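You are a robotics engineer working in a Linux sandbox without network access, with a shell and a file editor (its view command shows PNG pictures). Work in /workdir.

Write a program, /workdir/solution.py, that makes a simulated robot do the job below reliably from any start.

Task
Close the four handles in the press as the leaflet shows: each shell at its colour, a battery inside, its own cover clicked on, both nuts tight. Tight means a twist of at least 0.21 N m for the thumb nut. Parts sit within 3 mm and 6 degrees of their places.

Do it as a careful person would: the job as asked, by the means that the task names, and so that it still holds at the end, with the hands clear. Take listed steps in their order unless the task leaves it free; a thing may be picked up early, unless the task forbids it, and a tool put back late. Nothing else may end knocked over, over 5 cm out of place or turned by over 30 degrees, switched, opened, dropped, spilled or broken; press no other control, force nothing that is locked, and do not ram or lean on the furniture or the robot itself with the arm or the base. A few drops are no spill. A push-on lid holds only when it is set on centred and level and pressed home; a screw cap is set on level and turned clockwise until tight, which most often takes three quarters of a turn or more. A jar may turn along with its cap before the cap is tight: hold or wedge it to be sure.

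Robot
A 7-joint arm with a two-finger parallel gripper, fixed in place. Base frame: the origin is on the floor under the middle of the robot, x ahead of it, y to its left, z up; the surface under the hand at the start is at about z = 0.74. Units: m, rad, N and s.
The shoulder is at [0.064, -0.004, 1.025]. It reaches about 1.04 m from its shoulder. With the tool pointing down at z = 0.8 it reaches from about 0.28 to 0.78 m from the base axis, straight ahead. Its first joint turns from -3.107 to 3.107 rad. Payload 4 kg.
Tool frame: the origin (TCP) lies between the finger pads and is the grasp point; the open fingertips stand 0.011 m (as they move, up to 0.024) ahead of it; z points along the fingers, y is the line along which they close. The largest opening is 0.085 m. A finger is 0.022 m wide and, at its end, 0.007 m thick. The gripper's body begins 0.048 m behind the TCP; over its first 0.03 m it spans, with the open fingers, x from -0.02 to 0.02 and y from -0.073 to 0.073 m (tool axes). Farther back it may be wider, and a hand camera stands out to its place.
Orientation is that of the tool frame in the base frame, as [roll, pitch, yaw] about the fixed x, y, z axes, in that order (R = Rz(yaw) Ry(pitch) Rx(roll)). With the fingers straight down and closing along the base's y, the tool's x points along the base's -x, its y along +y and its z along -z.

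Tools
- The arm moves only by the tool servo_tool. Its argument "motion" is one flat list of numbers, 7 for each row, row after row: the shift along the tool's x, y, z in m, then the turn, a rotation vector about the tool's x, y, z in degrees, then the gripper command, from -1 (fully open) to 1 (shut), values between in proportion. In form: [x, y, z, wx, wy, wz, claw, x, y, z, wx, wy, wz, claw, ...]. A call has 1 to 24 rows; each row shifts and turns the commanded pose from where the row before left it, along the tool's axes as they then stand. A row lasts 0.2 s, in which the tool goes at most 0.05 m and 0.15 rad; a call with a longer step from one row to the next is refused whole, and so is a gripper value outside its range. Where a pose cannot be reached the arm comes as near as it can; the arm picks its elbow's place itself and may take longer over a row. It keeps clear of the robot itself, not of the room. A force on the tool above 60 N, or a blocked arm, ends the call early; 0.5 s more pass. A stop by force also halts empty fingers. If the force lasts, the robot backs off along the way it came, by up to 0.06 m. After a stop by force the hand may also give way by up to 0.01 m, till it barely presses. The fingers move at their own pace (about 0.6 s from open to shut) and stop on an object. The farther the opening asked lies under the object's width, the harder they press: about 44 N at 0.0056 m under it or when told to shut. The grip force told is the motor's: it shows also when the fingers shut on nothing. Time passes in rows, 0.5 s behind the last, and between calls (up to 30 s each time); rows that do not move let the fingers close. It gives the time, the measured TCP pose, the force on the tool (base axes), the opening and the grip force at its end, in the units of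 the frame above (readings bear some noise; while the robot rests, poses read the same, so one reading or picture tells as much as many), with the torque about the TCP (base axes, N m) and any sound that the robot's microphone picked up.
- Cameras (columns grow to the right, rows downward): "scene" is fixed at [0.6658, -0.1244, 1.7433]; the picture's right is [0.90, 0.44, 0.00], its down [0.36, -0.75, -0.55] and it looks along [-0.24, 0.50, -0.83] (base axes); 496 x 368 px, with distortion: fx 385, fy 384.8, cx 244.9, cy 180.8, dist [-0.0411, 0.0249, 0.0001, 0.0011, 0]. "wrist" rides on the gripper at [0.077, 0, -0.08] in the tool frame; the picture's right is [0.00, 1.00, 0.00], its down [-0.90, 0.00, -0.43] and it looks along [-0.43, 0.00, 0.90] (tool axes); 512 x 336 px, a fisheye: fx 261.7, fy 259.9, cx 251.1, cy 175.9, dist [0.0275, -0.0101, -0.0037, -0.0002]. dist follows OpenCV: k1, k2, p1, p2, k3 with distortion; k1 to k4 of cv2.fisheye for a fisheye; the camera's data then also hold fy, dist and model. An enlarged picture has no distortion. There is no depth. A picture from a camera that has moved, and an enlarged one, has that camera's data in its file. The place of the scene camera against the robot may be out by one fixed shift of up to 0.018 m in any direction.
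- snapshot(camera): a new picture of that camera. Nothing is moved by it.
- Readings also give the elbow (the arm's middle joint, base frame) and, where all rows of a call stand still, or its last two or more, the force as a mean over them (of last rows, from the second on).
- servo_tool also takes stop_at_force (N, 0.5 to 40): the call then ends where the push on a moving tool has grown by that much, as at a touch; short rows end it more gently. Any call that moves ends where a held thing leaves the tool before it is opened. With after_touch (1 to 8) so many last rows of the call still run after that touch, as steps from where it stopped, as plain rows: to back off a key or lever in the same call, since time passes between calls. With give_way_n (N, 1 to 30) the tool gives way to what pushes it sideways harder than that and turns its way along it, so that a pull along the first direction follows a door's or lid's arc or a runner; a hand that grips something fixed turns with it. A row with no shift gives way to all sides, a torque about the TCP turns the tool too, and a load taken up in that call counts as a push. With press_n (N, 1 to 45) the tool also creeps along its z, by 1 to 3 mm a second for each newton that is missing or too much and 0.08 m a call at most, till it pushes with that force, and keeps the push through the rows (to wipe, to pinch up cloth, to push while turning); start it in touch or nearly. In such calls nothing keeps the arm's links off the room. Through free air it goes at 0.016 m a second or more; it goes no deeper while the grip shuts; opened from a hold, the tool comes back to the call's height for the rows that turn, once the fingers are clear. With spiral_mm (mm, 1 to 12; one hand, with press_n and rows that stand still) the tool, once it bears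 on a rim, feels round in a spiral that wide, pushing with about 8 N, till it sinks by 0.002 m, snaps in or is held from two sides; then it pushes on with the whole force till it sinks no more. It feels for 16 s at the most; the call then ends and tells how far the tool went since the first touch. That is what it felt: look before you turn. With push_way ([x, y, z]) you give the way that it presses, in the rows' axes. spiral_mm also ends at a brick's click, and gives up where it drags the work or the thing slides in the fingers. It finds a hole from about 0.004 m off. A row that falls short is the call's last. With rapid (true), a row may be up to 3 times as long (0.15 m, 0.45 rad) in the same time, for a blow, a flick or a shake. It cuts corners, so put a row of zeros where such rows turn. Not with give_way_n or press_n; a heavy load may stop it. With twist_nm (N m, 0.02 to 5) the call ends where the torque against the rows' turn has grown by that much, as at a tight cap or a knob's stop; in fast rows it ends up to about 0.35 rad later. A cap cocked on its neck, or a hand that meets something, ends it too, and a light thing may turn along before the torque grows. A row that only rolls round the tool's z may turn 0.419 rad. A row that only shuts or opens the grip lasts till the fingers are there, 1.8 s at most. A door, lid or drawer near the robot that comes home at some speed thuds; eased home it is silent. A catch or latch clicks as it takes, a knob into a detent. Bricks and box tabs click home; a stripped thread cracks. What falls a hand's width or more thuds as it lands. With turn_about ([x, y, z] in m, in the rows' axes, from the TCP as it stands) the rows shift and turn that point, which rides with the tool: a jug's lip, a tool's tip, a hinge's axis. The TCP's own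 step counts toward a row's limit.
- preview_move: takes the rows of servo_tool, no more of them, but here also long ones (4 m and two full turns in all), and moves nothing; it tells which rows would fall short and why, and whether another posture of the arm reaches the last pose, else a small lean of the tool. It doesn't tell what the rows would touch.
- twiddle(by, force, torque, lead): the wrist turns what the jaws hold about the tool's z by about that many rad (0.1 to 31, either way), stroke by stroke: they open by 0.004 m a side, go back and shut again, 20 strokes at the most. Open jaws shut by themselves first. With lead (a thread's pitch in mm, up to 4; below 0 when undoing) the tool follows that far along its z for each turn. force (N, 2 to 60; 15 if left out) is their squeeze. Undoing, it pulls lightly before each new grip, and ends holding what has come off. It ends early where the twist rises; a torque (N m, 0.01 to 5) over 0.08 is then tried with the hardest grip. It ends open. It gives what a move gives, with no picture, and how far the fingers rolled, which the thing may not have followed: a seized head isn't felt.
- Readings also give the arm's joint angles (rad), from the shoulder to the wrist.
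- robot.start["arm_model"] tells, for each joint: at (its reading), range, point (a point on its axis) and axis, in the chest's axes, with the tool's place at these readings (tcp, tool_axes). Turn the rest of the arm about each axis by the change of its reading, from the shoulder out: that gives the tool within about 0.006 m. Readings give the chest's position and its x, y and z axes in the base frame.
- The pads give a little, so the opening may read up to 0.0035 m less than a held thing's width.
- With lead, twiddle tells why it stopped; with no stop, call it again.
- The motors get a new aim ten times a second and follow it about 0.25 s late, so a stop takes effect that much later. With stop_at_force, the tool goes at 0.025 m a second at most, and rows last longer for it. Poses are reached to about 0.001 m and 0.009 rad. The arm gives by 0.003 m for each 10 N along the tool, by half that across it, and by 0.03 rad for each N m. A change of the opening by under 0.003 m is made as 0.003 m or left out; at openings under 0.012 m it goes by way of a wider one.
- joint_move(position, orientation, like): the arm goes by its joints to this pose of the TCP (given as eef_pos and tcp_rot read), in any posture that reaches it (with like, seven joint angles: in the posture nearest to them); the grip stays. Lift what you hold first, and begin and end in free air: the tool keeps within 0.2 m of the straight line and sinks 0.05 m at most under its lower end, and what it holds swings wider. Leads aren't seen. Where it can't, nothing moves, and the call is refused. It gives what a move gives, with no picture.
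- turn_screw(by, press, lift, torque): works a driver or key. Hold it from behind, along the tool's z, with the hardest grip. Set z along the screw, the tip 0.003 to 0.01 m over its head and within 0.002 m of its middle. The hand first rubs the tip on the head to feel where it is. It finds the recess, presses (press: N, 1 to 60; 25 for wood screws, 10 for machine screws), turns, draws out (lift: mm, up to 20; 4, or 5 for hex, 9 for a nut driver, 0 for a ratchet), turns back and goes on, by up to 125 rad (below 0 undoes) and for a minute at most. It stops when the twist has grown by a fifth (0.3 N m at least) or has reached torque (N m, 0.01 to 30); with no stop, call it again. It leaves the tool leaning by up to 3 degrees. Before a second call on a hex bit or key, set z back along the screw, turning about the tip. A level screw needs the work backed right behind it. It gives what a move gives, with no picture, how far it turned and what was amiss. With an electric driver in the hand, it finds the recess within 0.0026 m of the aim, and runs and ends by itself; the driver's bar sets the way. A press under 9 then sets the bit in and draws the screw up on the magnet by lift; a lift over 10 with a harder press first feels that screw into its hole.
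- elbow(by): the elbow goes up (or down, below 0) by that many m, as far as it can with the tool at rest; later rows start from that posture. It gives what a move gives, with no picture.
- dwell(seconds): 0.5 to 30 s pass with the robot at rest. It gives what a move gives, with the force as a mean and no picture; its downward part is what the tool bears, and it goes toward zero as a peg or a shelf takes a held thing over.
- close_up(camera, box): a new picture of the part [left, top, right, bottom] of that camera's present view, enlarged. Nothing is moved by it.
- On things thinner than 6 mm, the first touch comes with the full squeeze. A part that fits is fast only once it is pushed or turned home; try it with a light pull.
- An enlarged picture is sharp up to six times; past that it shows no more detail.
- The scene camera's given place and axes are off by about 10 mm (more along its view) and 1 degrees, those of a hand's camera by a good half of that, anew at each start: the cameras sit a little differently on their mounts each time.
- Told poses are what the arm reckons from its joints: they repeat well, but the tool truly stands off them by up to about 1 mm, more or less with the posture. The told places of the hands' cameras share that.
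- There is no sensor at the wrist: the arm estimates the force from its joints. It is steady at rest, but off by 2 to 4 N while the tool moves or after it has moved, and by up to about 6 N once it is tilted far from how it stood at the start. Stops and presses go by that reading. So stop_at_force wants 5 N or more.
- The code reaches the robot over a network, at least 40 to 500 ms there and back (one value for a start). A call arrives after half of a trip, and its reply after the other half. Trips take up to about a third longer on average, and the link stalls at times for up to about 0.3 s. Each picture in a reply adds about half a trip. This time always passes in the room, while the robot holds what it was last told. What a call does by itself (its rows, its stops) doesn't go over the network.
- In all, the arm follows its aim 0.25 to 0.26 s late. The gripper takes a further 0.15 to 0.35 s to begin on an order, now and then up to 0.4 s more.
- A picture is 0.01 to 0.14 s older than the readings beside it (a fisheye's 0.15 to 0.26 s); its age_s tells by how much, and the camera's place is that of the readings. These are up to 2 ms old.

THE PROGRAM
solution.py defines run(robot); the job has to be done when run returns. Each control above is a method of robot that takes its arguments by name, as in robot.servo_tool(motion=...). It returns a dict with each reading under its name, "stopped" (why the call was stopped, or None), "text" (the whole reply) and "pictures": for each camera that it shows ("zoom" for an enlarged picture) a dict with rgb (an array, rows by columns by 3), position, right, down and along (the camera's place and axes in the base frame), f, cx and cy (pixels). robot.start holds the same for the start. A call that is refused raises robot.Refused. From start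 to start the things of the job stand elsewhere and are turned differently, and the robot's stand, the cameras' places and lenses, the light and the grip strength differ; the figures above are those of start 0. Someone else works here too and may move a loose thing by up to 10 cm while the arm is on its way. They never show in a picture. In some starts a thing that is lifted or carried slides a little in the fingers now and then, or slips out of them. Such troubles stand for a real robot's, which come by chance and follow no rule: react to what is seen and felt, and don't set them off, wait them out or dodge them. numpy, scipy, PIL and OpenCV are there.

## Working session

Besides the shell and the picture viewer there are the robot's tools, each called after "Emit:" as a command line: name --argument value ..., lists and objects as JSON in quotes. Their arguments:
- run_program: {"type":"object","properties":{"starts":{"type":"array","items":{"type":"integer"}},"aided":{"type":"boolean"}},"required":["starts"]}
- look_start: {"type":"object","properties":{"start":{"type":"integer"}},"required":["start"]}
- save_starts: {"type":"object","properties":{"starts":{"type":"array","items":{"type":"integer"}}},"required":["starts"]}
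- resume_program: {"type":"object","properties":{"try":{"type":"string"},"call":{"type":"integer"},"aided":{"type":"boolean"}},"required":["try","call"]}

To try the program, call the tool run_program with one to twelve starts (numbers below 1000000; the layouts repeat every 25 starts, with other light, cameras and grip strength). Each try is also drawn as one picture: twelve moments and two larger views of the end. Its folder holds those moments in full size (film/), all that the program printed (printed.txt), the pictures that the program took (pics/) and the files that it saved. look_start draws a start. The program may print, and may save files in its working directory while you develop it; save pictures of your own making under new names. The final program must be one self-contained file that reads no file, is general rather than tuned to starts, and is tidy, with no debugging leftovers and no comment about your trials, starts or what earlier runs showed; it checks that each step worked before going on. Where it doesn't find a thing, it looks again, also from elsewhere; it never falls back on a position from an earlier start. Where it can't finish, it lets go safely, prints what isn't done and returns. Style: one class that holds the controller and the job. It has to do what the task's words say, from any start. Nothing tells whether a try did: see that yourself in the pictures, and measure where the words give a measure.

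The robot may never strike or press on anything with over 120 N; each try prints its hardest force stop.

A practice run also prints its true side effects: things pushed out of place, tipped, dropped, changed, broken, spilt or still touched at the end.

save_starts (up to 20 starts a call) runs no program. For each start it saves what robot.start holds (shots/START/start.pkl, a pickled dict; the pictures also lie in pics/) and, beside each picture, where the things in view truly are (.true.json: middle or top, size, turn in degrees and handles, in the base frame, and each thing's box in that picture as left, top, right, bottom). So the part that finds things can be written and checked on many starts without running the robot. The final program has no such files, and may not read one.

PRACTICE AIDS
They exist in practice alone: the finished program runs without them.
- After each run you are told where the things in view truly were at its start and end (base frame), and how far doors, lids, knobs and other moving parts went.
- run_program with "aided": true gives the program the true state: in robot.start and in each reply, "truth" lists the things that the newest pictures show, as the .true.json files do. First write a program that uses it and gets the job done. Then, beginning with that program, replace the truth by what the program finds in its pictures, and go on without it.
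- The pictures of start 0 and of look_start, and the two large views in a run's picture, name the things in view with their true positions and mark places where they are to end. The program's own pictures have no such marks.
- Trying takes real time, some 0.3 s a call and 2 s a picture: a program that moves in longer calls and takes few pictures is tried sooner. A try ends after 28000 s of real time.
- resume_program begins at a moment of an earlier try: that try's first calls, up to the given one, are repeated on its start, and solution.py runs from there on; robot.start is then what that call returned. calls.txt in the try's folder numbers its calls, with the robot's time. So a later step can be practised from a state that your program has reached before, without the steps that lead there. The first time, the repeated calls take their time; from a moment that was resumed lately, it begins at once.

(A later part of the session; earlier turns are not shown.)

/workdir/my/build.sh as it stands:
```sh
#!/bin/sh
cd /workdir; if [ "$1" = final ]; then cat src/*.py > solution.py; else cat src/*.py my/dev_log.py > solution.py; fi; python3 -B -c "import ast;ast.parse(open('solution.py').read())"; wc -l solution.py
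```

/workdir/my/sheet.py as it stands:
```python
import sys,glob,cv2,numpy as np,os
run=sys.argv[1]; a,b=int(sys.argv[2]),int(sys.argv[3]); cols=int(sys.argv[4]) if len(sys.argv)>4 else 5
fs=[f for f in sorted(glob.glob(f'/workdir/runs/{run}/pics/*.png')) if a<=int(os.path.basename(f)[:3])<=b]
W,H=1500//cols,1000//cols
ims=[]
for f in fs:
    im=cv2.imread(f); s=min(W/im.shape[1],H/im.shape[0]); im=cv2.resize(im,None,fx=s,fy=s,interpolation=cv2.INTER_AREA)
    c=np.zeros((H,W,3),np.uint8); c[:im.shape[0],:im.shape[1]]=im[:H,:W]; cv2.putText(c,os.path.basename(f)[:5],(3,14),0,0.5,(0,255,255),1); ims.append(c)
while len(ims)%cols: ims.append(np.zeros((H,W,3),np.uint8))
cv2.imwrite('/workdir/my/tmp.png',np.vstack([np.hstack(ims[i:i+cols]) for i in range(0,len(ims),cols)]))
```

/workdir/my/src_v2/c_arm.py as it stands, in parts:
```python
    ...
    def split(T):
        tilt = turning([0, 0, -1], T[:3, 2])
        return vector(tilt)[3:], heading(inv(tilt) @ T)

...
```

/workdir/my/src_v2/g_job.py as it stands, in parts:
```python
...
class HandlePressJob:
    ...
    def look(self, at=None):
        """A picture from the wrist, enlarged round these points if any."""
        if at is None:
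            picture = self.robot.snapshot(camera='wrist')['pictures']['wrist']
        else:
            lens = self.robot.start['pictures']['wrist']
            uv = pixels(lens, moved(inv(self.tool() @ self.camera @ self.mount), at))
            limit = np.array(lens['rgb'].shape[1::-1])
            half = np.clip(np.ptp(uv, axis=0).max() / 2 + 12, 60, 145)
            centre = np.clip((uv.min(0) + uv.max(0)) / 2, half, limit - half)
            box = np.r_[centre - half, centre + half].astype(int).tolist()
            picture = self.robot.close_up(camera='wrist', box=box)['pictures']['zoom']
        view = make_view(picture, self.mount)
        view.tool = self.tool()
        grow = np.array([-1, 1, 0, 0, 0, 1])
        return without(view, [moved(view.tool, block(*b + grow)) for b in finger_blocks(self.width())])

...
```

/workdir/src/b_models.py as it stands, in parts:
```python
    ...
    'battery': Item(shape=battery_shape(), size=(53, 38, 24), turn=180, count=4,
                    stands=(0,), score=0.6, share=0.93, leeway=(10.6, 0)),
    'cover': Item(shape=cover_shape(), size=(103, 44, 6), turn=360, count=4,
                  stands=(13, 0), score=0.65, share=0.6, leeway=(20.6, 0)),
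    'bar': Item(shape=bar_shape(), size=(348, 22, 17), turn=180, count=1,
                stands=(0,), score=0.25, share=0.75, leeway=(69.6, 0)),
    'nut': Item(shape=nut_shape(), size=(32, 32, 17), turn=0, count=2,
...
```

```bash
cd /workdir && sed -i 's/leeway=(10.6, 0)/leeway=(11, 0)/; s/leeway=(20.6, 0)/leeway=(21, 0)/; s/leeway=(69.6, 0)/leeway=(70, 0)/' src/b_models.py && python3 my/sheet.py 039_start24 337 491 6 && cp my/tmp.png my/tmp_a.png; ls runs/039_start204/pics | grep png | sed -n 12,40p | tr '\n' ' '; echo;  ls runs/039_start205/pics | grep png | sed -n 20,34p | tr '\n' ' '; sed -n '296,312p;352,362p' runs/039_start24/calls.txt
```

```text
028_wrist.png 031_wrist.png 039_zoom.png 046_zoom.png 048_wrist.png 056_zoom.png 057_zoom.png 066_wrist.png 068_wrist.png 071_wrist.png 073_zoom.png 076_zoom.png 078_zoom.png 081_wrist.png 088_zoom.png 094_zoom.png 100_wrist.png 109_wrist.png 111_wrist.png 114_wrist.png 116_zoom.png 118_zoom.png 121_zoom.png 125_wrist.png 134_zoom.png 139_zoom.png 142_wrist.png 147_zoom.png 158_wrist.png 
078_wrist.png 085_zoom.png 091_zoom.png 093_wrist.png 100_wrist.png 103_wrist.png 105_wrist.png 107_zoom.png 110_zoom.png 112_zoom.png 115_wrist.png 122_zoom.png 127_zoom.png 129_wrist.png 136_zoom.png 296 622.9 s snapshot
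297 625.8 s servo_tool
298 627.4 s servo_tool
299 628.8 s servo_tool
300 630.1 s servo_tool
301 631.7 s servo_tool
302 633.4 s servo_tool
303 635.0 s servo_tool
304 636.2 s servo_tool
305 638.2 s servo_tool
306 638.3 s snapshot
307 642.5 s servo_tool
308 642.6 s snapshot
309 646.9 s servo_tool
310 647.0 s snapshot
311 653.5 s servo_tool
312 653.5 s snapshot
352 732.3 s servo_tool
353 733.7 s servo_tool
354 735.3 s servo_tool
355 736.7 s servo_tool
356 738.8 s servo_tool
357 740.3 s servo_tool
358 741.5 s servo_tool
359 745.8 s servo_tool
360 745.9 s snapshot
361 750.1 s servo_tool
362 750.2 s snapshot
```

View /workdir/my/tmp_a.png

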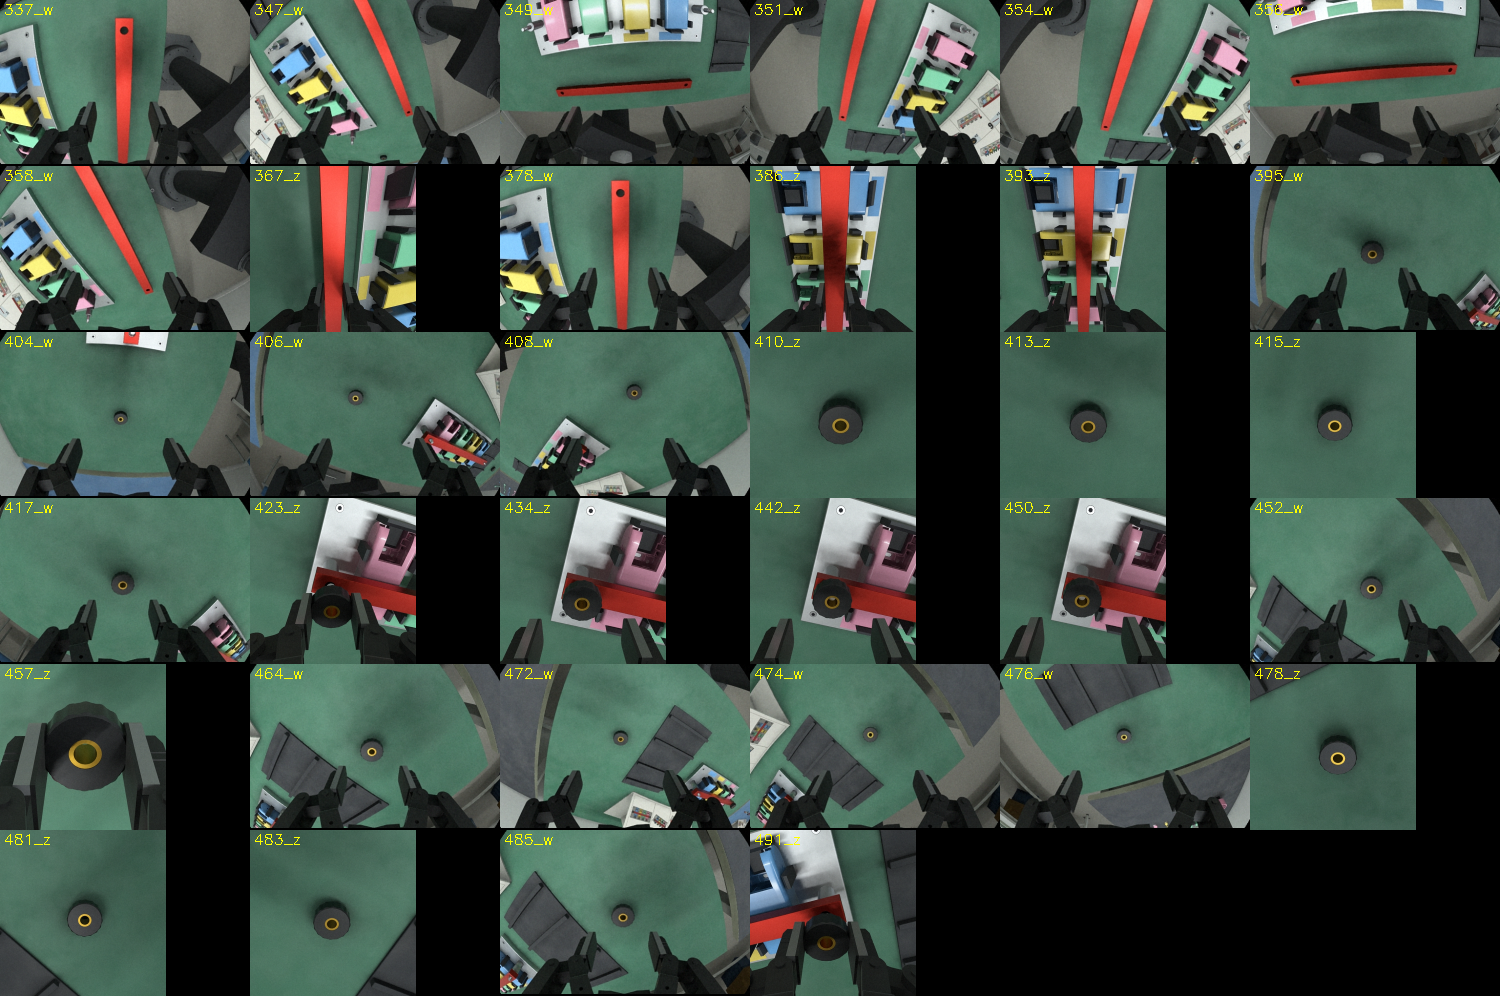

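```bash
cd /workdir && my/build.sh final && cp solution.py my/final_v3.py && diff my/final_v2.py solution.py; awk 'length>120' solution.py | wc -l; python3 /tmp/unused.py | grep unused
```

```text
1938 solution.py
171c171
< # at which it is looked for. score, share: how well its outline must match.
---
> # at which it is looked for. score, share: how well its outline must match. leeway: how far off a first guess may be.
173,177c173,182
<     'shell': Item(shape=shell_shape(), size=(105, 44, 27), turn=360, count=4, stands=(0,), score=0.2, share=0.72),
<     'battery': Item(shape=battery_shape(), size=(53, 38, 24), turn=180, count=4, stands=(0,), score=0.6, share=0.93),
<     'cover': Item(shape=cover_shape(), size=(103, 44, 6), turn=360, count=4, stands=(13, 0), score=0.65, share=0.6),
<     'bar': Item(shape=bar_shape(), size=(348, 22, 17), turn=180, count=1, stands=(0,), score=0.25, share=0.75),
<     'nut': Item(shape=nut_shape(), size=(32, 32, 17), turn=0, count=2, stands=(0,), score=0.3, share=0.8),
---
>     'shell': Item(shape=shell_shape(), size=(105, 44, 27), turn=360, count=4,
>                   stands=(0,), score=0.2, share=0.72, leeway=(21, 0)),
>     'battery': Item(shape=battery_shape(), size=(53, 38, 24), turn=180, count=4,
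>                     stands=(0,), score=0.6, share=0.93, leeway=(11, 0)),
>     'cover': Item(shape=cover_shape(), size=(103, 44, 6), turn=360, count=4,
>                   stands=(13, 0), score=0.65, share=0.6, leeway=(21, 0)),
>     'bar': Item(shape=bar_shape(), size=(348, 22, 17), turn=180, count=1,
>                 stands=(0,), score=0.25, share=0.75, leeway=(70, 0)),
>     'nut': Item(shape=nut_shape(), size=(32, 32, 17), turn=0, count=2,
>                 stands=(0,), score=0.3, share=0.8, leeway=(12, 12)),
691,692c696,699
<     ring, top = (tint(colour_at(view, moved(T, disc(0, 0, 17, radius)))) for radius in (5, 11))
<     return 'black' if hue_gap(ring[0], 42) < 25 and ring[1] > 0.15 and top[1] < 0.3 and top[2] < 1.1 * ring[2] else None
---
>     hole, ring, top = (tint(colour_at(view, moved(T, disc(0, 0, 17, radius)))) for radius in (1.5, 5, 11))
>     brass = hue_gap(ring[0], 42) < 25 and ring[1] > 0.15 and top[2] < 1.1 * ring[2]
>     glaring = hue_gap(ring[0], 55) < 35 and ring[2] > 1.4 * max(hole[2], top[2])
>     return 'black' if (brass or glaring) and top[1] < 0.3 else None
729c736
<             spread = lying_spread(kind, 2, 0, 3) + [spec.size[0] / 5, 0, 0, 0, 0, 0]
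---
>             spread = lying_spread(kind, 2, 0, 3) + np.r_[spec.leeway, 0, 0, 0, 0]
0
unused top ['run']
unused methods ['__init__']
unused fields []
unused attrs set()
```

Emit:
run_program --starts '[211,212,213,214,215,216,217,218,219,220,221,222]' --aided false

```text
start 211: the program ran to its end; ended at 1574 s after 502 calls; force stops 0; side effects: none; picture: runs/041_start211/film.png
truly, at the start (base frame, m): pink handle shell middle [0.325, 0.623, 0.754], turned -150.0 degrees; battery pack middle [0.279, 0.383, 0.752], turned 57.0 degrees; green handle shell middle [0.144, 0.491, 0.754], turned -103.0 degrees; battery pack middle [0.33, 0.33, 0.752], turned 54.0 degrees; yellow handle shell middle [0.218, 0.671, 0.754], turned 32.0 degrees; battery pack middle [0.366, 0.26, 0.752], turned 75.0 degrees; blue handle shell middle [0.032, 0.621, 0.754], turned 110.0 degrees; battery pack middle [0.486, 0.202, 0.752], turned 3.0 degrees; clamp bar middle [0.292, 0.244, 0.748], turned -45.0 degrees; pink handle cover middle [0.627, 0.088, 0.756], turned 44.0 degrees; green handle cover middle [0.731, 0.187, 0.756], turned 44.0 degrees; yellow handle cover middle [0.575, 0.143, 0.756], turned 44.0 degrees; blue handle cover middle [0.679, 0.242, 0.756], turned 44.0 degrees; thumb nut middle [0.073, 0.696, 0.748], turned -52.0 degrees; thumb nut middle [0.713, 0.033, 0.748], turned 94.0 degrees; cover rest middle [0.654, 0.166, 0.746], turned -46.0 degrees
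truly, at the end (base frame, m): pink handle shell middle [0.38, 0.487, 0.767], turned 45.0 degrees; green handle shell middle [0.43, 0.438, 0.767], turned 45.0 degrees; yellow handle shell middle [0.479, 0.389, 0.767], turned 45.0 degrees; blue handle shell middle [0.529, 0.339, 0.767], turned 45.0 degrees; clamp bar middle [0.446, 0.404, 0.796], turned -45.0 degrees; pink handle cover middle [0.38, 0.486, 0.784], turned 45.0 degrees; green handle cover middle [0.429, 0.437, 0.784], turned 45.0 degrees; yellow handle cover middle [0.479, 0.388, 0.784], turned 45.0 degrees; blue handle cover middle [0.528, 0.338, 0.784], turned 45.0 degrees; thumb nut middle [0.334, 0.516, 0.813], turned -91.0 degrees; thumb nut middle [0.558, 0.292, 0.813], turned 100.0 degrees; cover rest middle [0.654, 0.166, 0.746], turned -46.0 degrees; leaflet middle [0.685, 0.535, 0.873], turned -34.0 degrees
Done: four handles are closed and clamped, and both nuts are tight.

start 212: the program ran to its end; ended at 1085 s after 328 calls; force stops 0; side effects: none; picture: runs/041_start212/film.png
truly, at the start (base frame, m): pink handle shell middle [0.464, 0.66, 0.754], turned 86.0 degrees; battery pack middle [0.278, 0.419, 0.752], turned 113.0 degrees; green handle shell middle [0.318, 0.542, 0.754], turned -2.0 degrees; battery pack middle [0.397, 0.356, 0.752], turned 137.0 degrees; yellow handle shell middle [0.236, 0.658, 0.754], turned 72.0 degrees; battery pack middle [0.44, 0.303, 0.752], turned 51.0 degrees; blue handle shell middle [0.151, 0.534, 0.754], turned -129.0 degrees; battery pack middle [0.507, 0.227, 0.752], turned 67.0 degrees; clamp bar middle [0.347, 0.261, 0.748], turned -42.0 degrees; pink handle cover middle [0.628, 0.106, 0.756], turned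 39.0 degrees; green handle cover middle [0.74, 0.196, 0.756], turned 39.0 degrees; yellow handle cover middle [0.58, 0.165, 0.756], turned 39.0 degrees; blue handle cover middle [0.692, 0.255, 0.756], turned 39.0 degrees; thumb nut middle [0.184, 0.712, 0.748], turned 44.0 degrees; thumb nut middle [0.832, 0.17, 0.748], turned 94.0 degrees; cover rest middle [0.661, 0.181, 0.746], turned -51.0 degrees
truly, at the end (base frame, m): pink handle shell middle [0.451, 0.487, 0.767], turned 45.0 degrees; green handle shell middle [0.5, 0.438, 0.767], turned 45.0 degrees; yellow handle shell middle [0.55, 0.389, 0.767], turned 45.0 degrees; blue handle shell middle [0.6, 0.339, 0.767], turned 45.0 degrees; clamp bar middle [0.517, 0.404, 0.796], turned -45.0 degrees; pink handle cover middle [0.45, 0.486, 0.784], turned 45.0 degrees; green handle cover middle [0.5, 0.437, 0.784], turned 45.0 degrees; yellow handle cover middle [0.549, 0.388, 0.784], turned 45.0 degrees; blue handle cover middle [0.599, 0.338, 0.784], turned 45.0 degrees; thumb nut middle [0.405, 0.516, 0.813], turned 41.0 degrees; thumb nut middle [0.629, 0.292, 0.813], turned 84.0 degrees; cover rest middle [0.661, 0.181, 0.746], turned -51.0 degrees; leaflet middle [0.764, 0.51, 0.873], turned -30.0 degrees
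Done: four handles are closed and clamped, and both nuts are tight.

start 213: the program ran to its end; ended at 1005 s after 343 calls; force stops 0; side effects: none; picture: runs/041_start213/film.png
truly, at the start (base frame, m): pink handle shell middle [0.289, 0.641, 0.754], turned 48.0 degrees; battery pack middle [0.133, 0.654, 0.752], turned 143.0 degrees; green handle shell middle [0.148, 0.493, 0.754], turned 173.0 degrees; battery pack middle [0.247, 0.419, 0.752], turned -48.0 degrees; yellow handle shell middle [0.237, 0.805, 0.754], turned -81.0 degrees; battery pack middle [0.299, 0.369, 0.752], turned 36.0 degrees; blue handle shell middle [0.029, 0.599, 0.754], turned 18.0 degrees; battery pack middle [0.398, 0.236, 0.752], turned -160.0 degrees; clamp bar middle [0.246, 0.279, 0.748], turned -47.0 degrees; pink handle cover middle [0.524, 0.097, 0.756], turned 49.0 degrees; green handle cover middle [0.618, 0.206, 0.756], turned 49.0 degrees; yellow handle cover middle [0.467, 0.147, 0.756], turned 49.0 degrees; blue handle cover middle [0.561, 0.256, 0.756], turned 49.0 degrees; thumb nut middle [0.095, 0.778, 0.748], turned 93.0 degrees; thumb nut middle [0.65, 0.056, 0.748], turned -27.0 degrees
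truly, at the end (base frame, m): pink handle shell middle [0.346, 0.522, 0.767], turned 45.0 degrees; green handle shell middle [0.395, 0.472, 0.767], turned 45.0 degrees; yellow handle shell middle [0.444, 0.423, 0.767], turned 45.0 degrees; blue handle shell middle [0.493, 0.374, 0.767], turned 45.0 degrees; clamp bar middle [0.411, 0.439, 0.796], turned -45.0 degrees; pink handle cover middle [0.345, 0.521, 0.784], turned 45.0 degrees; green handle cover middle [0.394, 0.471, 0.784], turned 45.0 degrees; yellow handle cover middle [0.444, 0.422, 0.784], turned 45.0 degrees; blue handle cover middle [0.492, 0.373, 0.784], turned 45.0 degrees; thumb nut middle [0.299, 0.551, 0.813], turned 71.0 degrees; thumb nut middle [0.522, 0.328, 0.813], turned -22.0 degrees; cover rest middle [0.543, 0.178, 0.746], turned -41.0 degrees; leaflet middle [0.633, 0.602, 0.873], turned -31.0 degrees
Done: four handles are closed and clamped, and both nuts are tight.

start 214: the program ran to its end; ended at 1237 s after 383 calls; force stops 0; side effects: none; picture: runs/041_start214/film.png
truly, at the start (base frame, m): pink handle shell middle [0.313, 0.676, 0.754], turned -17.0 degrees; battery pack middle [0.284, 0.403, 0.752], turned -107.0 degrees; green handle shell middle [0.227, 0.586, 0.754], turned 58.0 degrees; battery pack middle [0.406, 0.594, 0.752], turned 138.0 degrees; yellow handle shell middle [0.245, 0.848, 0.754], turned -163.0 degrees; battery pack middle [0.397, 0.256, 0.752], turned -76.0 degrees; blue handle shell middle [0.07, 0.569, 0.754], turned -38.0 degrees; battery pack middle [0.475, 0.079, 0.752], turned -143.0 degrees; clamp bar middle [0.261, 0.288, 0.748], turned -48.0 degrees; pink handle cover middle [0.596, 0.126, 0.756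], turned 51.0 degrees; green handle cover middle [0.686, 0.239, 0.756], turned 51.0 degrees; yellow handle cover middle [0.537, 0.174, 0.756], turned 51.0 degrees; blue handle cover middle [0.627, 0.286, 0.756], turned 51.0 degrees; thumb nut middle [0.127, 0.695, 0.748], turned -36.0 degrees; thumb nut middle [0.705, 0.074, 0.748], turned -42.0 degrees; cover rest middle [0.613, 0.207, 0.746], turned -39.0 degrees
truly, at the end (base frame, m): pink handle shell middle [0.345, 0.522, 0.767], turned 45.0 degrees; green handle shell middle [0.395, 0.473, 0.767], turned 45.0 degrees; yellow handle shell middle [0.444, 0.423, 0.767], turned 45.0 degrees; blue handle shell middle [0.493, 0.374, 0.767], turned 45.0 degrees; clamp bar middle [0.411, 0.439, 0.796], turned -45.0 degrees; pink handle cover middle [0.344, 0.521, 0.784], turned 45.0 degrees; green handle cover middle [0.394, 0.472, 0.784], turned 45.0 degrees; yellow handle cover middle [0.443, 0.422, 0.784], turned 45.0 degrees; blue handle cover middle [0.492, 0.373, 0.784], turned 45.0 degrees; thumb nut middle [0.299, 0.551, 0.813], turned -86.0 degrees; thumb nut middle [0.522, 0.328, 0.813], turned -35.0 degrees; cover rest middle [0.613, 0.207, 0.746], turned -39.0 degrees; leaflet middle [0.616, 0.611, 0.873], turned -47.0 degrees
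Done: four handles are closed and clamped, and both nuts are tight.

start 215: the program ran to its end; ended at 1195 s after 339 calls; force stops 0; side effects: none; picture: runs/041_start215/film.png
truly, at the start (base frame, m): pink handle shell middle [0.358, 0.695, 0.754], turned 103.0 degrees; battery pack middle [0.221, 0.41, 0.752], turned 117.0 degrees; green handle shell middle [0.152, 0.5, 0.754], turned 95.0 degrees; battery pack middle [0.274, 0.361, 0.752], turned -149.0 degrees; yellow handle shell middle [0.242, 0.798, 0.754], turned -99.0 degrees; battery pack middle [0.333, 0.293, 0.752], turned 125.0 degrees; blue handle shell middle [0.241, 0.633, 0.754], turned -121.0 degrees; battery pack middle [0.429, 0.264, 0.752], turned 177.0 degrees; clamp bar middle [0.205, 0.328, 0.748], turned 137.0 degrees; pink handle cover middle [0.599, 0.153, 0.756], turned 53.0 degrees; green handle cover middle [0.684, 0.268, 0.756], turned 53.0 degrees; yellow handle cover middle [0.538, 0.198, 0.756], turned 53.0 degrees; blue handle cover middle [0.623, 0.313, 0.756], turned 53.0 degrees; thumb nut middle [0.072, 0.704, 0.748], turned -25.0 degrees; thumb nut middle [0.601, 0.039, 0.748], turned -150.0 degrees; cover rest middle [0.612, 0.234, 0.746], turned -37.0 degrees
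truly, at the end (base frame, m): pink handle shell middle [0.345, 0.523, 0.767], turned 45.0 degrees; green handle shell middle [0.395, 0.473, 0.767], turned 45.0 degrees; yellow handle shell middle [0.444, 0.423, 0.767], turned 45.0 degrees; blue handle shell middle [0.493, 0.374, 0.767], turned 45.0 degrees; clamp bar middle [0.411, 0.438, 0.796], turned 135.0 degrees; pink handle cover middle [0.344, 0.522, 0.784], turned 45.0 degrees; green handle cover middle [0.394, 0.472, 0.784], turned 45.0 degrees; yellow handle cover middle [0.443, 0.422, 0.784], turned 45.0 degrees; blue handle cover middle [0.492, 0.373, 0.784], turned 45.0 degrees; thumb nut middle [0.299, 0.551, 0.813], turned -79.0 degrees; thumb nut middle [0.522, 0.328, 0.813], turned -137.0 degrees; cover rest middle [0.612, 0.234, 0.746], turned -37.0 degrees; leaflet middle [0.657, 0.579, 0.873], turned -49.0 degrees
Done: four handles are closed and clamped, and both nuts are tight.

start 216: the program ran to its end; ended at 980 s after 334 calls; force stops 0; side effects: none; picture: runs/041_start216/film.png
truly, at the start (base frame, m): pink handle shell middle [0.301, 0.592, 0.754], turned 42.0 degrees; battery pack middle [0.26, 0.39, 0.752], turned -160.0 degrees; green handle shell middle [0.193, 0.483, 0.754], turned 25.0 degrees; battery pack middle [0.302, 0.338, 0.752], turned 41.0 degrees; yellow handle shell middle [0.184, 0.616, 0.754], turned 23.0 degrees; battery pack middle [0.375, 0.272, 0.752], turned 167.0 degrees; blue handle shell middle [0.043, 0.581, 0.754], turned 123.0 degrees; battery pack middle [0.477, 0.169, 0.752], turned 43.0 degrees; clamp bar middle [0.264, 0.271, 0.748], turned -49.0 degrees; pink handle cover middle [0.664, 0.174, 0.756], turned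 54.0 degrees; green handle cover middle [0.749, 0.29, 0.756], turned 54.0 degrees; yellow handle cover middle [0.602, 0.219, 0.756], turned 54.0 degrees; blue handle cover middle [0.687, 0.335, 0.756], turned 54.0 degrees; thumb nut middle [0.12, 0.667, 0.748], turned -7.0 degrees; thumb nut middle [0.818, 0.162, 0.748], turned -28.0 degrees; leaflet middle [0.546, 0.644, 0.873], turned -32.0 degrees
truly, at the end (base frame, m): pink handle shell middle [0.38, 0.487, 0.767], turned 45.0 degrees; green handle shell middle [0.43, 0.438, 0.767], turned 45.0 degrees; yellow handle shell middle [0.48, 0.388, 0.767], turned 45.0 degrees; blue handle shell middle [0.529, 0.339, 0.767], turned 45.0 degrees; clamp bar middle [0.446, 0.404, 0.796], turned -45.0 degrees; pink handle cover middle [0.38, 0.486, 0.784], turned 45.0 degrees; green handle cover middle [0.429, 0.437, 0.784], turned 45.0 degrees; yellow handle cover middle [0.479, 0.387, 0.784], turned 45.0 degrees; blue handle cover middle [0.528, 0.338, 0.784], turned 45.0 degrees; thumb nut middle [0.334, 0.515, 0.813], turned -57.0 degrees; thumb nut middle [0.558, 0.292, 0.813], turned -33.0 degrees; cover rest middle [0.676, 0.256, 0.746], turned -36.0 degrees; leaflet middle [0.546, 0.644, 0.873], turned -32.0 degrees
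Done: four handles are closed and clamped, and both nuts are tight.

start 217: the program ran to its end; ended at 1106 s after 383 calls; force stops 0; side effects: none; picture: runs/041_start217/film.png
truly, at the start (base frame, m): pink handle shell middle [0.36, 0.748, 0.754], turned 55.0 degrees; battery pack middle [0.441, 0.295, 0.752], turned 151.0 degrees; green handle shell middle [0.175, 0.543, 0.754], turned 28.0 degrees; battery pack middle [0.365, 0.388, 0.752], turned -136.0 degrees; yellow handle shell middle [0.251, 0.779, 0.754], turned 54.0 degrees; battery pack middle [0.508, 0.106, 0.752], turned 90.0 degrees; blue handle shell middle [0.076, 0.774, 0.754], turned -88.0 degrees; battery pack middle [0.58, 0.044, 0.752], turned -50.0 degrees; clamp bar middle [0.314, 0.314, 0.748], turned -43.0 degrees; pink handle cover middle [0.594, 0.188, 0.756], turned 42.0 degrees; green handle cover middle [0.7, 0.284, 0.756], turned 42.0 degrees; yellow handle cover middle [0.543, 0.244, 0.756], turned 42.0 degrees; blue handle cover middle [0.65, 0.341, 0.756], turned 42.0 degrees; thumb nut middle [0.154, 0.653, 0.748], turned -137.0 degrees; thumb nut middle [0.668, 0.106, 0.748], turned -117.0 degrees
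truly, at the end (base frame, m): pink handle shell middle [0.38, 0.557, 0.767], turned 45.0 degrees; green handle shell middle [0.43, 0.509, 0.767], turned 45.0 degrees; yellow handle shell middle [0.48, 0.459, 0.767], turned 45.0 degrees; blue handle shell middle [0.529, 0.409, 0.767], turned 45.0 degrees; clamp bar middle [0.446, 0.476, 0.796], turned -45.0 degrees; pink handle cover middle [0.379, 0.556, 0.784], turned 45.0 degrees; green handle cover middle [0.429, 0.508, 0.784], turned 45.0 degrees; yellow handle cover middle [0.479, 0.458, 0.784], turned 45.0 degrees; blue handle cover middle [0.528, 0.408, 0.784], turned 45.0 degrees; thumb nut middle [0.334, 0.586, 0.813], turned -179.0 degrees; thumb nut middle [0.558, 0.363, 0.813], turned -129.0 degrees; cover rest middle [0.623, 0.265, 0.746], turned -48.0 degrees; leaflet middle [0.691, 0.593, 0.873], turned -37.0 degrees
Done: four handles are closed and clamped, and both nuts are tight.

start 218: the program ran to its end; ended at 1056 s after 345 calls; force stops 0; side effects: none; picture: runs/041_start218/film.png
truly, at the start (base frame, m): pink handle shell middle [0.24, 0.612, 0.754], turned -35.0 degrees; battery pack middle [0.243, 0.418, 0.752], turned 59.0 degrees; green handle shell middle [0.164, 0.521, 0.754], turned -124.0 degrees; battery pack middle [0.292, 0.377, 0.752], turned 47.0 degrees; yellow handle shell middle [0.307, 0.834, 0.754], turned -98.0 degrees; battery pack middle [0.376, 0.297, 0.752], turned -89.0 degrees; blue handle shell middle [0.035, 0.546, 0.754], turned 78.0 degrees; battery pack middle [0.424, 0.23, 0.752], turned -148.0 degrees; clamp bar middle [0.285, 0.237, 0.748], turned -43.0 degrees; pink handle cover middle [0.568, 0.068, 0.756], turned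 49.0 degrees; green handle cover middle [0.662, 0.177, 0.756], turned 49.0 degrees; yellow handle cover middle [0.51, 0.118, 0.756], turned 49.0 degrees; blue handle cover middle [0.605, 0.227, 0.756], turned 49.0 degrees; thumb nut middle [0.095, 0.717, 0.748], turned 120.0 degrees; thumb nut middle [0.837, 0.247, 0.748], turned 85.0 degrees; cover rest middle [0.587, 0.148, 0.746], turned -41.0 degrees
truly, at the end (base frame, m): pink handle shell middle [0.345, 0.523, 0.767], turned 45.0 degrees; green handle shell middle [0.394, 0.472, 0.767], turned 45.0 degrees; yellow handle shell middle [0.445, 0.423, 0.767], turned 45.0 degrees; blue handle shell middle [0.493, 0.374, 0.767], turned 45.0 degrees; clamp bar middle [0.411, 0.439, 0.796], turned -45.0 degrees; pink handle cover middle [0.344, 0.522, 0.784], turned 45.0 degrees; green handle cover middle [0.394, 0.471, 0.784], turned 45.0 degrees; yellow handle cover middle [0.444, 0.422, 0.784], turned 45.0 degrees; blue handle cover middle [0.492, 0.373, 0.784], turned 45.0 degrees; thumb nut middle [0.299, 0.551, 0.813], turned 126.0 degrees; thumb nut middle [0.522, 0.328, 0.813], turned 77.0 degrees; leaflet middle [0.543, 0.62, 0.873], turned -53.0 degrees; cover rest middle [0.587, 0.148, 0.746], turned -41.0 degrees
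Done: four handles are closed and clamped, and both nuts are tight.

start 219: the program ran to its end; ended at 1595 s after 528 calls; force stops 0; side effects: none; picture: runs/041_start219/film.png
truly, at the start (base frame, m): pink handle shell middle [0.278, 0.713, 0.754], turned 83.0 degrees; battery pack middle [0.268, 0.468, 0.752], turned 26.0 degrees; green handle shell middle [0.147, 0.612, 0.754], turned -21.0 degrees; battery pack middle [0.396, 0.358, 0.752], turned -131.0 degrees; yellow handle shell middle [0.186, 0.808, 0.754], turned 24.0 degrees; battery pack middle [0.305, 0.416, 0.752], turned -137.0 degrees; blue handle shell middle [0.077, 0.56, 0.754], turned 141.0 degrees; battery pack middle [0.43, 0.297, 0.752], turned 132.0 degrees; clamp bar middle [0.246, 0.369, 0.748], turned -47.0 degrees; pink handle cover middle [0.535, 0.161, 0.756], turned 43.0 degrees; green handle cover middle [0.639, 0.26, 0.756], turned 43.0 degrees; yellow handle cover middle [0.483, 0.216, 0.756], turned 43.0 degrees; blue handle cover middle [0.587, 0.315, 0.756], turned 43.0 degrees; thumb nut middle [0.043, 0.691, 0.748], turned -124.0 degrees; thumb nut middle [0.696, 0.17, 0.748], turned -116.0 degrees
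truly, at the end (base frame, m): pink handle shell middle [0.345, 0.593, 0.767], turned 45.0 degrees; green handle shell middle [0.395, 0.544, 0.767], turned 45.0 degrees; yellow handle shell middle [0.444, 0.494, 0.767], turned 45.0 degrees; blue handle shell middle [0.494, 0.445, 0.767], turned 45.0 degrees; clamp bar middle [0.41, 0.51, 0.796], turned -45.0 degrees; pink handle cover middle [0.344, 0.592, 0.784], turned 45.0 degrees; green handle cover middle [0.394, 0.543, 0.784], turned 45.0 degrees; yellow handle cover middle [0.443, 0.493, 0.784], turned 45.0 degrees; blue handle cover middle [0.493, 0.444, 0.784], turned 45.0 degrees; thumb nut middle [0.299, 0.622, 0.813], turned -152.0 degrees; thumb nut middle [0.523, 0.398, 0.813], turned -97.0 degrees; cover rest middle [0.568, 0.235, 0.746], turned -49.0 degrees; leaflet middle [0.558, 0.722, 0.873], turned -53.0 degrees
Done: four handles are closed and clamped, and both nuts are tight.

start 220: the program ran to its end; ended at 977 s after 323 calls; force stops 0; side effects: none; picture: runs/041_start220/film.png
truly, at the start (base frame, m): pink handle shell middle [0.319, 0.598, 0.754], turned 43.0 degrees; battery pack middle [0.283, 0.358, 0.752], turned -138.0 degrees; green handle shell middle [0.233, 0.483, 0.754], turned 18.0 degrees; battery pack middle [0.186, 0.374, 0.752], turned 162.0 degrees; yellow handle shell middle [0.312, 0.75, 0.754], turned 28.0 degrees; battery pack middle [0.381, 0.311, 0.752], turned -89.0 degrees; blue handle shell middle [0.071, 0.51, 0.754], turned 147.0 degrees; battery pack middle [0.409, 0.223, 0.752], turned -11.0 degrees; clamp bar middle [0.363, 0.165, 0.748], turned -45.0 degrees; pink handle cover middle [0.665, 0.08, 0.756], turned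 46.0 degrees; green handle cover middle [0.764, 0.184, 0.756], turned 46.0 degrees; yellow handle cover middle [0.61, 0.133, 0.756], turned 46.0 degrees; blue handle cover middle [0.709, 0.237, 0.756], turned 46.0 degrees; thumb nut middle [0.21, 0.586, 0.748], turned -111.0 degrees; thumb nut middle [0.799, 0.039, 0.748], turned -149.0 degrees; cover rest middle [0.688, 0.16, 0.746], turned -44.0 degrees
truly, at the end (base frame, m): pink handle shell middle [0.416, 0.452, 0.767], turned 45.0 degrees; green handle shell middle [0.465, 0.402, 0.767], turned 45.0 degrees; yellow handle shell middle [0.515, 0.353, 0.767], turned 45.0 degrees; blue handle shell middle [0.564, 0.303, 0.767], turned 45.0 degrees; clamp bar middle [0.482, 0.368, 0.796], turned -45.0 degrees; pink handle cover middle [0.415, 0.451, 0.784], turned 45.0 degrees; green handle cover middle [0.464, 0.401, 0.784], turned 45.0 degrees; yellow handle cover middle [0.514, 0.352, 0.784], turned 45.0 degrees; blue handle cover middle [0.563, 0.302, 0.784], turned 45.0 degrees; thumb nut middle [0.37, 0.48, 0.813], turned -147.0 degrees; thumb nut middle [0.593, 0.257, 0.813], turned -138.0 degrees; cover rest middle [0.688, 0.16, 0.746], turned -44.0 degrees; leaflet middle [0.661, 0.599, 0.873], turned -36.0 degrees
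Done: four handles are closed and clamped, and both nuts are tight.

start 221: the program ran to its end; ended at 1126 s after 387 calls; force stops 0; side effects: none; picture: runs/041_start221/film.png
truly, at the start (base frame, m): pink handle shell middle [0.489, 0.629, 0.754], turned 41.0 degrees; battery pack middle [0.364, 0.327, 0.752], turned 140.0 degrees; green handle shell middle [0.28, 0.405, 0.754], turned 153.0 degrees; battery pack middle [0.419, 0.249, 0.752], turned 74.0 degrees; yellow handle shell middle [0.236, 0.566, 0.754], turned -66.0 degrees; battery pack middle [0.565, -0.038, 0.752], turned 118.0 degrees; blue handle shell middle [0.133, 0.484, 0.754], turned -90.0 degrees; battery pack middle [0.518, 0.151, 0.752], turned -80.0 degrees; clamp bar middle [0.383, 0.164, 0.748], turned -50.0 degrees; pink handle cover middle [0.66, 0.009, 0.756], turned 40.0 degrees; green handle cover middle [0.771, 0.101, 0.756], turned 40.0 degrees; yellow handle cover middle [0.612, 0.067, 0.756], turned 40.0 degrees; blue handle cover middle [0.723, 0.159, 0.756], turned 40.0 degrees; thumb nut middle [0.303, 0.655, 0.748], turned 75.0 degrees; thumb nut middle [0.844, 0.043, 0.748], turned -60.0 degrees
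truly, at the end (base frame, m): pink handle shell middle [0.451, 0.416, 0.767], turned 45.0 degrees; green handle shell middle [0.501, 0.367, 0.767], turned 45.0 degrees; yellow handle shell middle [0.55, 0.317, 0.767], turned 45.0 degrees; blue handle shell middle [0.6, 0.268, 0.767], turned 45.0 degrees; clamp bar middle [0.517, 0.334, 0.796], turned -45.0 degrees; pink handle cover middle [0.45, 0.415, 0.784], turned 45.0 degrees; green handle cover middle [0.5, 0.366, 0.784], turned 45.0 degrees; yellow handle cover middle [0.549, 0.316, 0.784], turned 45.0 degrees; blue handle cover middle [0.599, 0.267, 0.784], turned 45.0 degrees; thumb nut middle [0.405, 0.445, 0.813], turned 30.0 degrees; thumb nut middle [0.629, 0.222, 0.813], turned -63.0 degrees; cover rest middle [0.693, 0.085, 0.746], turned -50.0 degrees; leaflet middle [0.738, 0.45, 0.873], turned -56.0 degrees
Done: four handles are closed and clamped, and both nuts are tight.

start 222: the program ran to its end; ended at 1247 s after 421 calls; force stops 0; side effects: none; picture: runs/041_start222/film.png
truly, at the start (base frame, m): pink handle shell middle [0.336, 0.479, 0.754], turned -33.0 degrees; battery pack middle [0.399, 0.713, 0.752], turned -41.0 degrees; green handle shell middle [0.248, 0.412, 0.754], turned -129.0 degrees; battery pack middle [0.392, 0.331, 0.752], turned 61.0 degrees; yellow handle shell middle [0.25, 0.636, 0.754], turned -75.0 degrees; battery pack middle [0.662, -0.006, 0.752], turned 61.0 degrees; blue handle shell middle [0.163, 0.539, 0.754], turned -92.0 degrees; battery pack middle [0.535, 0.209, 0.752], turned -149.0 degrees; clamp bar middle [0.415, 0.208, 0.748], turned -44.0 degrees; pink handle cover middle [0.744, 0.084, 0.756], turned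 37.0 degrees; green handle cover middle [0.859, 0.171, 0.756], turned 37.0 degrees; yellow handle cover middle [0.698, 0.144, 0.756], turned 37.0 degrees; blue handle cover middle [0.813, 0.231, 0.756], turned 37.0 degrees; thumb nut middle [0.15, 0.708, 0.748], turned -145.0 degrees; thumb nut middle [0.756, -0.064, 0.748], turned -90.0 degrees
truly, at the end (base frame, m): pink handle shell middle [0.487, 0.452, 0.767], turned 45.0 degrees; green handle shell middle [0.536, 0.402, 0.767], turned 45.0 degrees; yellow handle shell middle [0.586, 0.353, 0.767], turned 45.0 degrees; blue handle shell middle [0.635, 0.303, 0.767], turned 45.0 degrees; clamp bar middle [0.553, 0.368, 0.796], turned -45.0 degrees; pink handle cover middle [0.486, 0.451, 0.784], turned 45.0 degrees; green handle cover middle [0.535, 0.401, 0.784], turned 45.0 degrees; yellow handle cover middle [0.585, 0.352, 0.784], turned 45.0 degrees; blue handle cover middle [0.634, 0.302, 0.784], turned 45.0 degrees; thumb nut middle [0.44, 0.48, 0.813], turned 165.0 degrees; thumb nut middle [0.664, 0.257, 0.813], turned -75.0 degrees; cover rest middle [0.78, 0.158, 0.746], turned -53.0 degrees; leaflet middle [0.712, 0.612, 0.873], turned -34.0 degrees
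Done: four handles are closed and clamped, and both nuts are tight.
```

```bash
cd /workdir && for s in $(seq 211 222); do q=$(my/seq 041_start$s | tr -d '\n'); echo "$s hunts=$(echo $q | grep -o 'sPsPsPsZsZsZ' | wc -l) sixP_late=$(echo $q | cut -c70- | grep -o 'sPsPsPsPsPsP' | wc -l) T=$(echo $q | grep -o T | wc -l)"; done
python3 - <<'EOF'
import cv2, numpy as np, glob, os, re
ims=[]
for s in range(211,223):
    im=cv2.imread(f'/workdir/runs/041_start{s}/film.png'); h,w=im.shape[:2]
    fs=sorted(glob.glob(f'/workdir/runs/041_start{s}/film/*'))
    if s==211: print([os.path.basename(f) for f in fs])
    c=cv2.resize(im[600:800,655:1265],(500,164),interpolation=cv2.INTER_AREA); cv2.putText(c,str(s),(3,16),0,0.6,(255,255,255),2); ims.append(c)
cv2.imwrite('/workdir/my/tmp_a.png',np.vstack([np.hstack(ims[i:i+3]) for i in range(0,12,3)]))
rows=[]
for s in range(211,223):
    fs=[f for f in sorted(glob.glob(f'/workdir/runs/041_start{s}/pics/*.png')) if not os.path.basename(f).startswith('000')]
    kinds=[l.split()[3] for l in open(f'/workdir/runs/041_start{s}/calls.txt')]
    code=''.join({'servo_tool':'s','snapshot':'P','close_up':'Z'}.get(k,'x') for k in kinds)
    for m in re.finditer('sPsPsPsZsZsZ',code):
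        n=sum(c in 'PZ' for c in code[:m.start()])
        c=cv2.resize(cv2.imread(fs[n+4]),(170,170),interpolation=cv2.INTER_AREA); cv2.putText(c,f'{s}:{os.path.basename(fs[n+4])[:3]}',(3,14),0,0.5,(0,255,255),1); rows.append(c)
while len(rows)%8: rows.append(0*rows[0])
cv2.imwrite('/workdir/my/tmp_b.png',np.vstack([np.hstack(rows[i:i+8]) for i in range(0,len(rows),8)]))
EOF
```

```text
211 hunts=7 sixP_late=0 T=8
212 hunts=0 sixP_late=0 T=8
213 hunts=0 sixP_late=0 T=8
214 hunts=1 sixP_late=0 T=8
215 hunts=0 sixP_late=0 T=8
216 hunts=0 sixP_late=0 T=8
217 hunts=1 sixP_late=0 T=8
218 hunts=0 sixP_late=0 T=8
219 hunts=10 sixP_late=0 T=8
220 hunts=0 sixP_late=0 T=8
221 hunts=2 sixP_late=0 T=8
222 hunts=2 sixP_late=0 T=8
['00_0s.png', '01_76s.png', '02_117s.png', '03_179s.png', '04_257s.png', '05_364s.png', '06_459s.png', '07_641s.png', '08_884s.png', '09_1148s.png', '10_1372s.png', '11_1574s.png']
```

View /workdir/my/tmp_a.png

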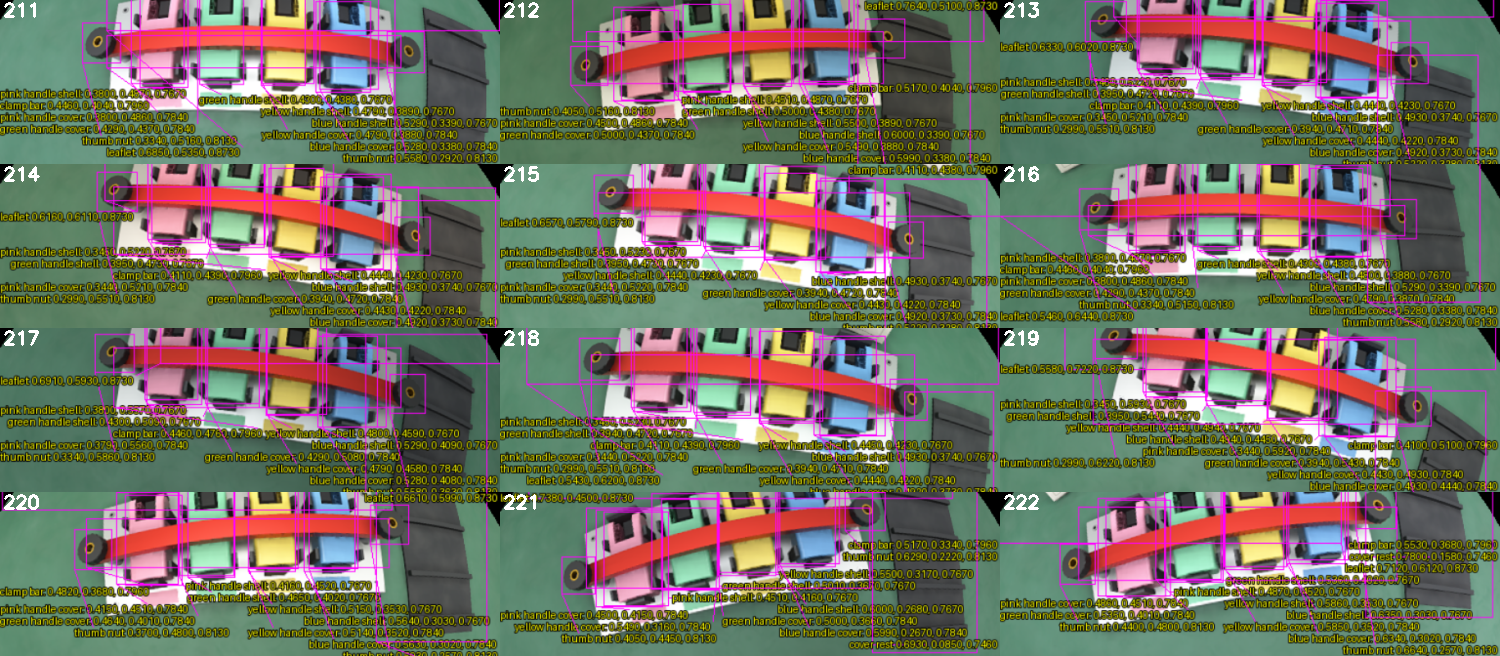

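View /workdir/my/tmp_b.png

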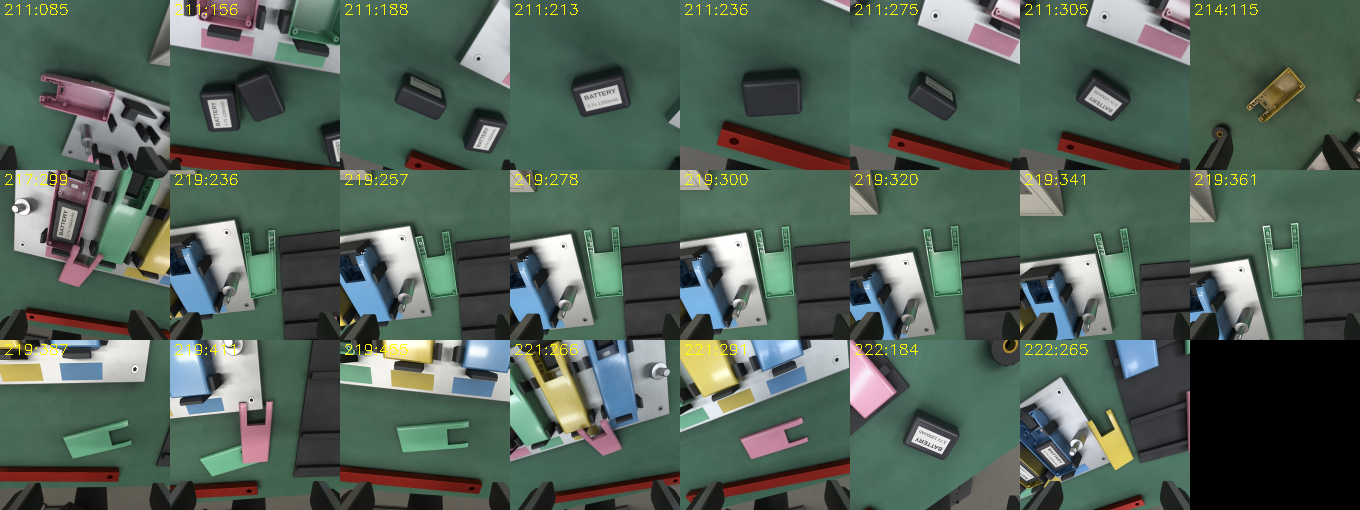

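```bash
cd /workdir && cmp solution.py my/final_v3.py && cmp solution.py runs/041_start222/solution.py && echo "solution.py is the tested clean build"; grep -c "open(\|imwrite\|truth\|pickle" solution.py
```

```text
solution.py is the tested clean build
0
```

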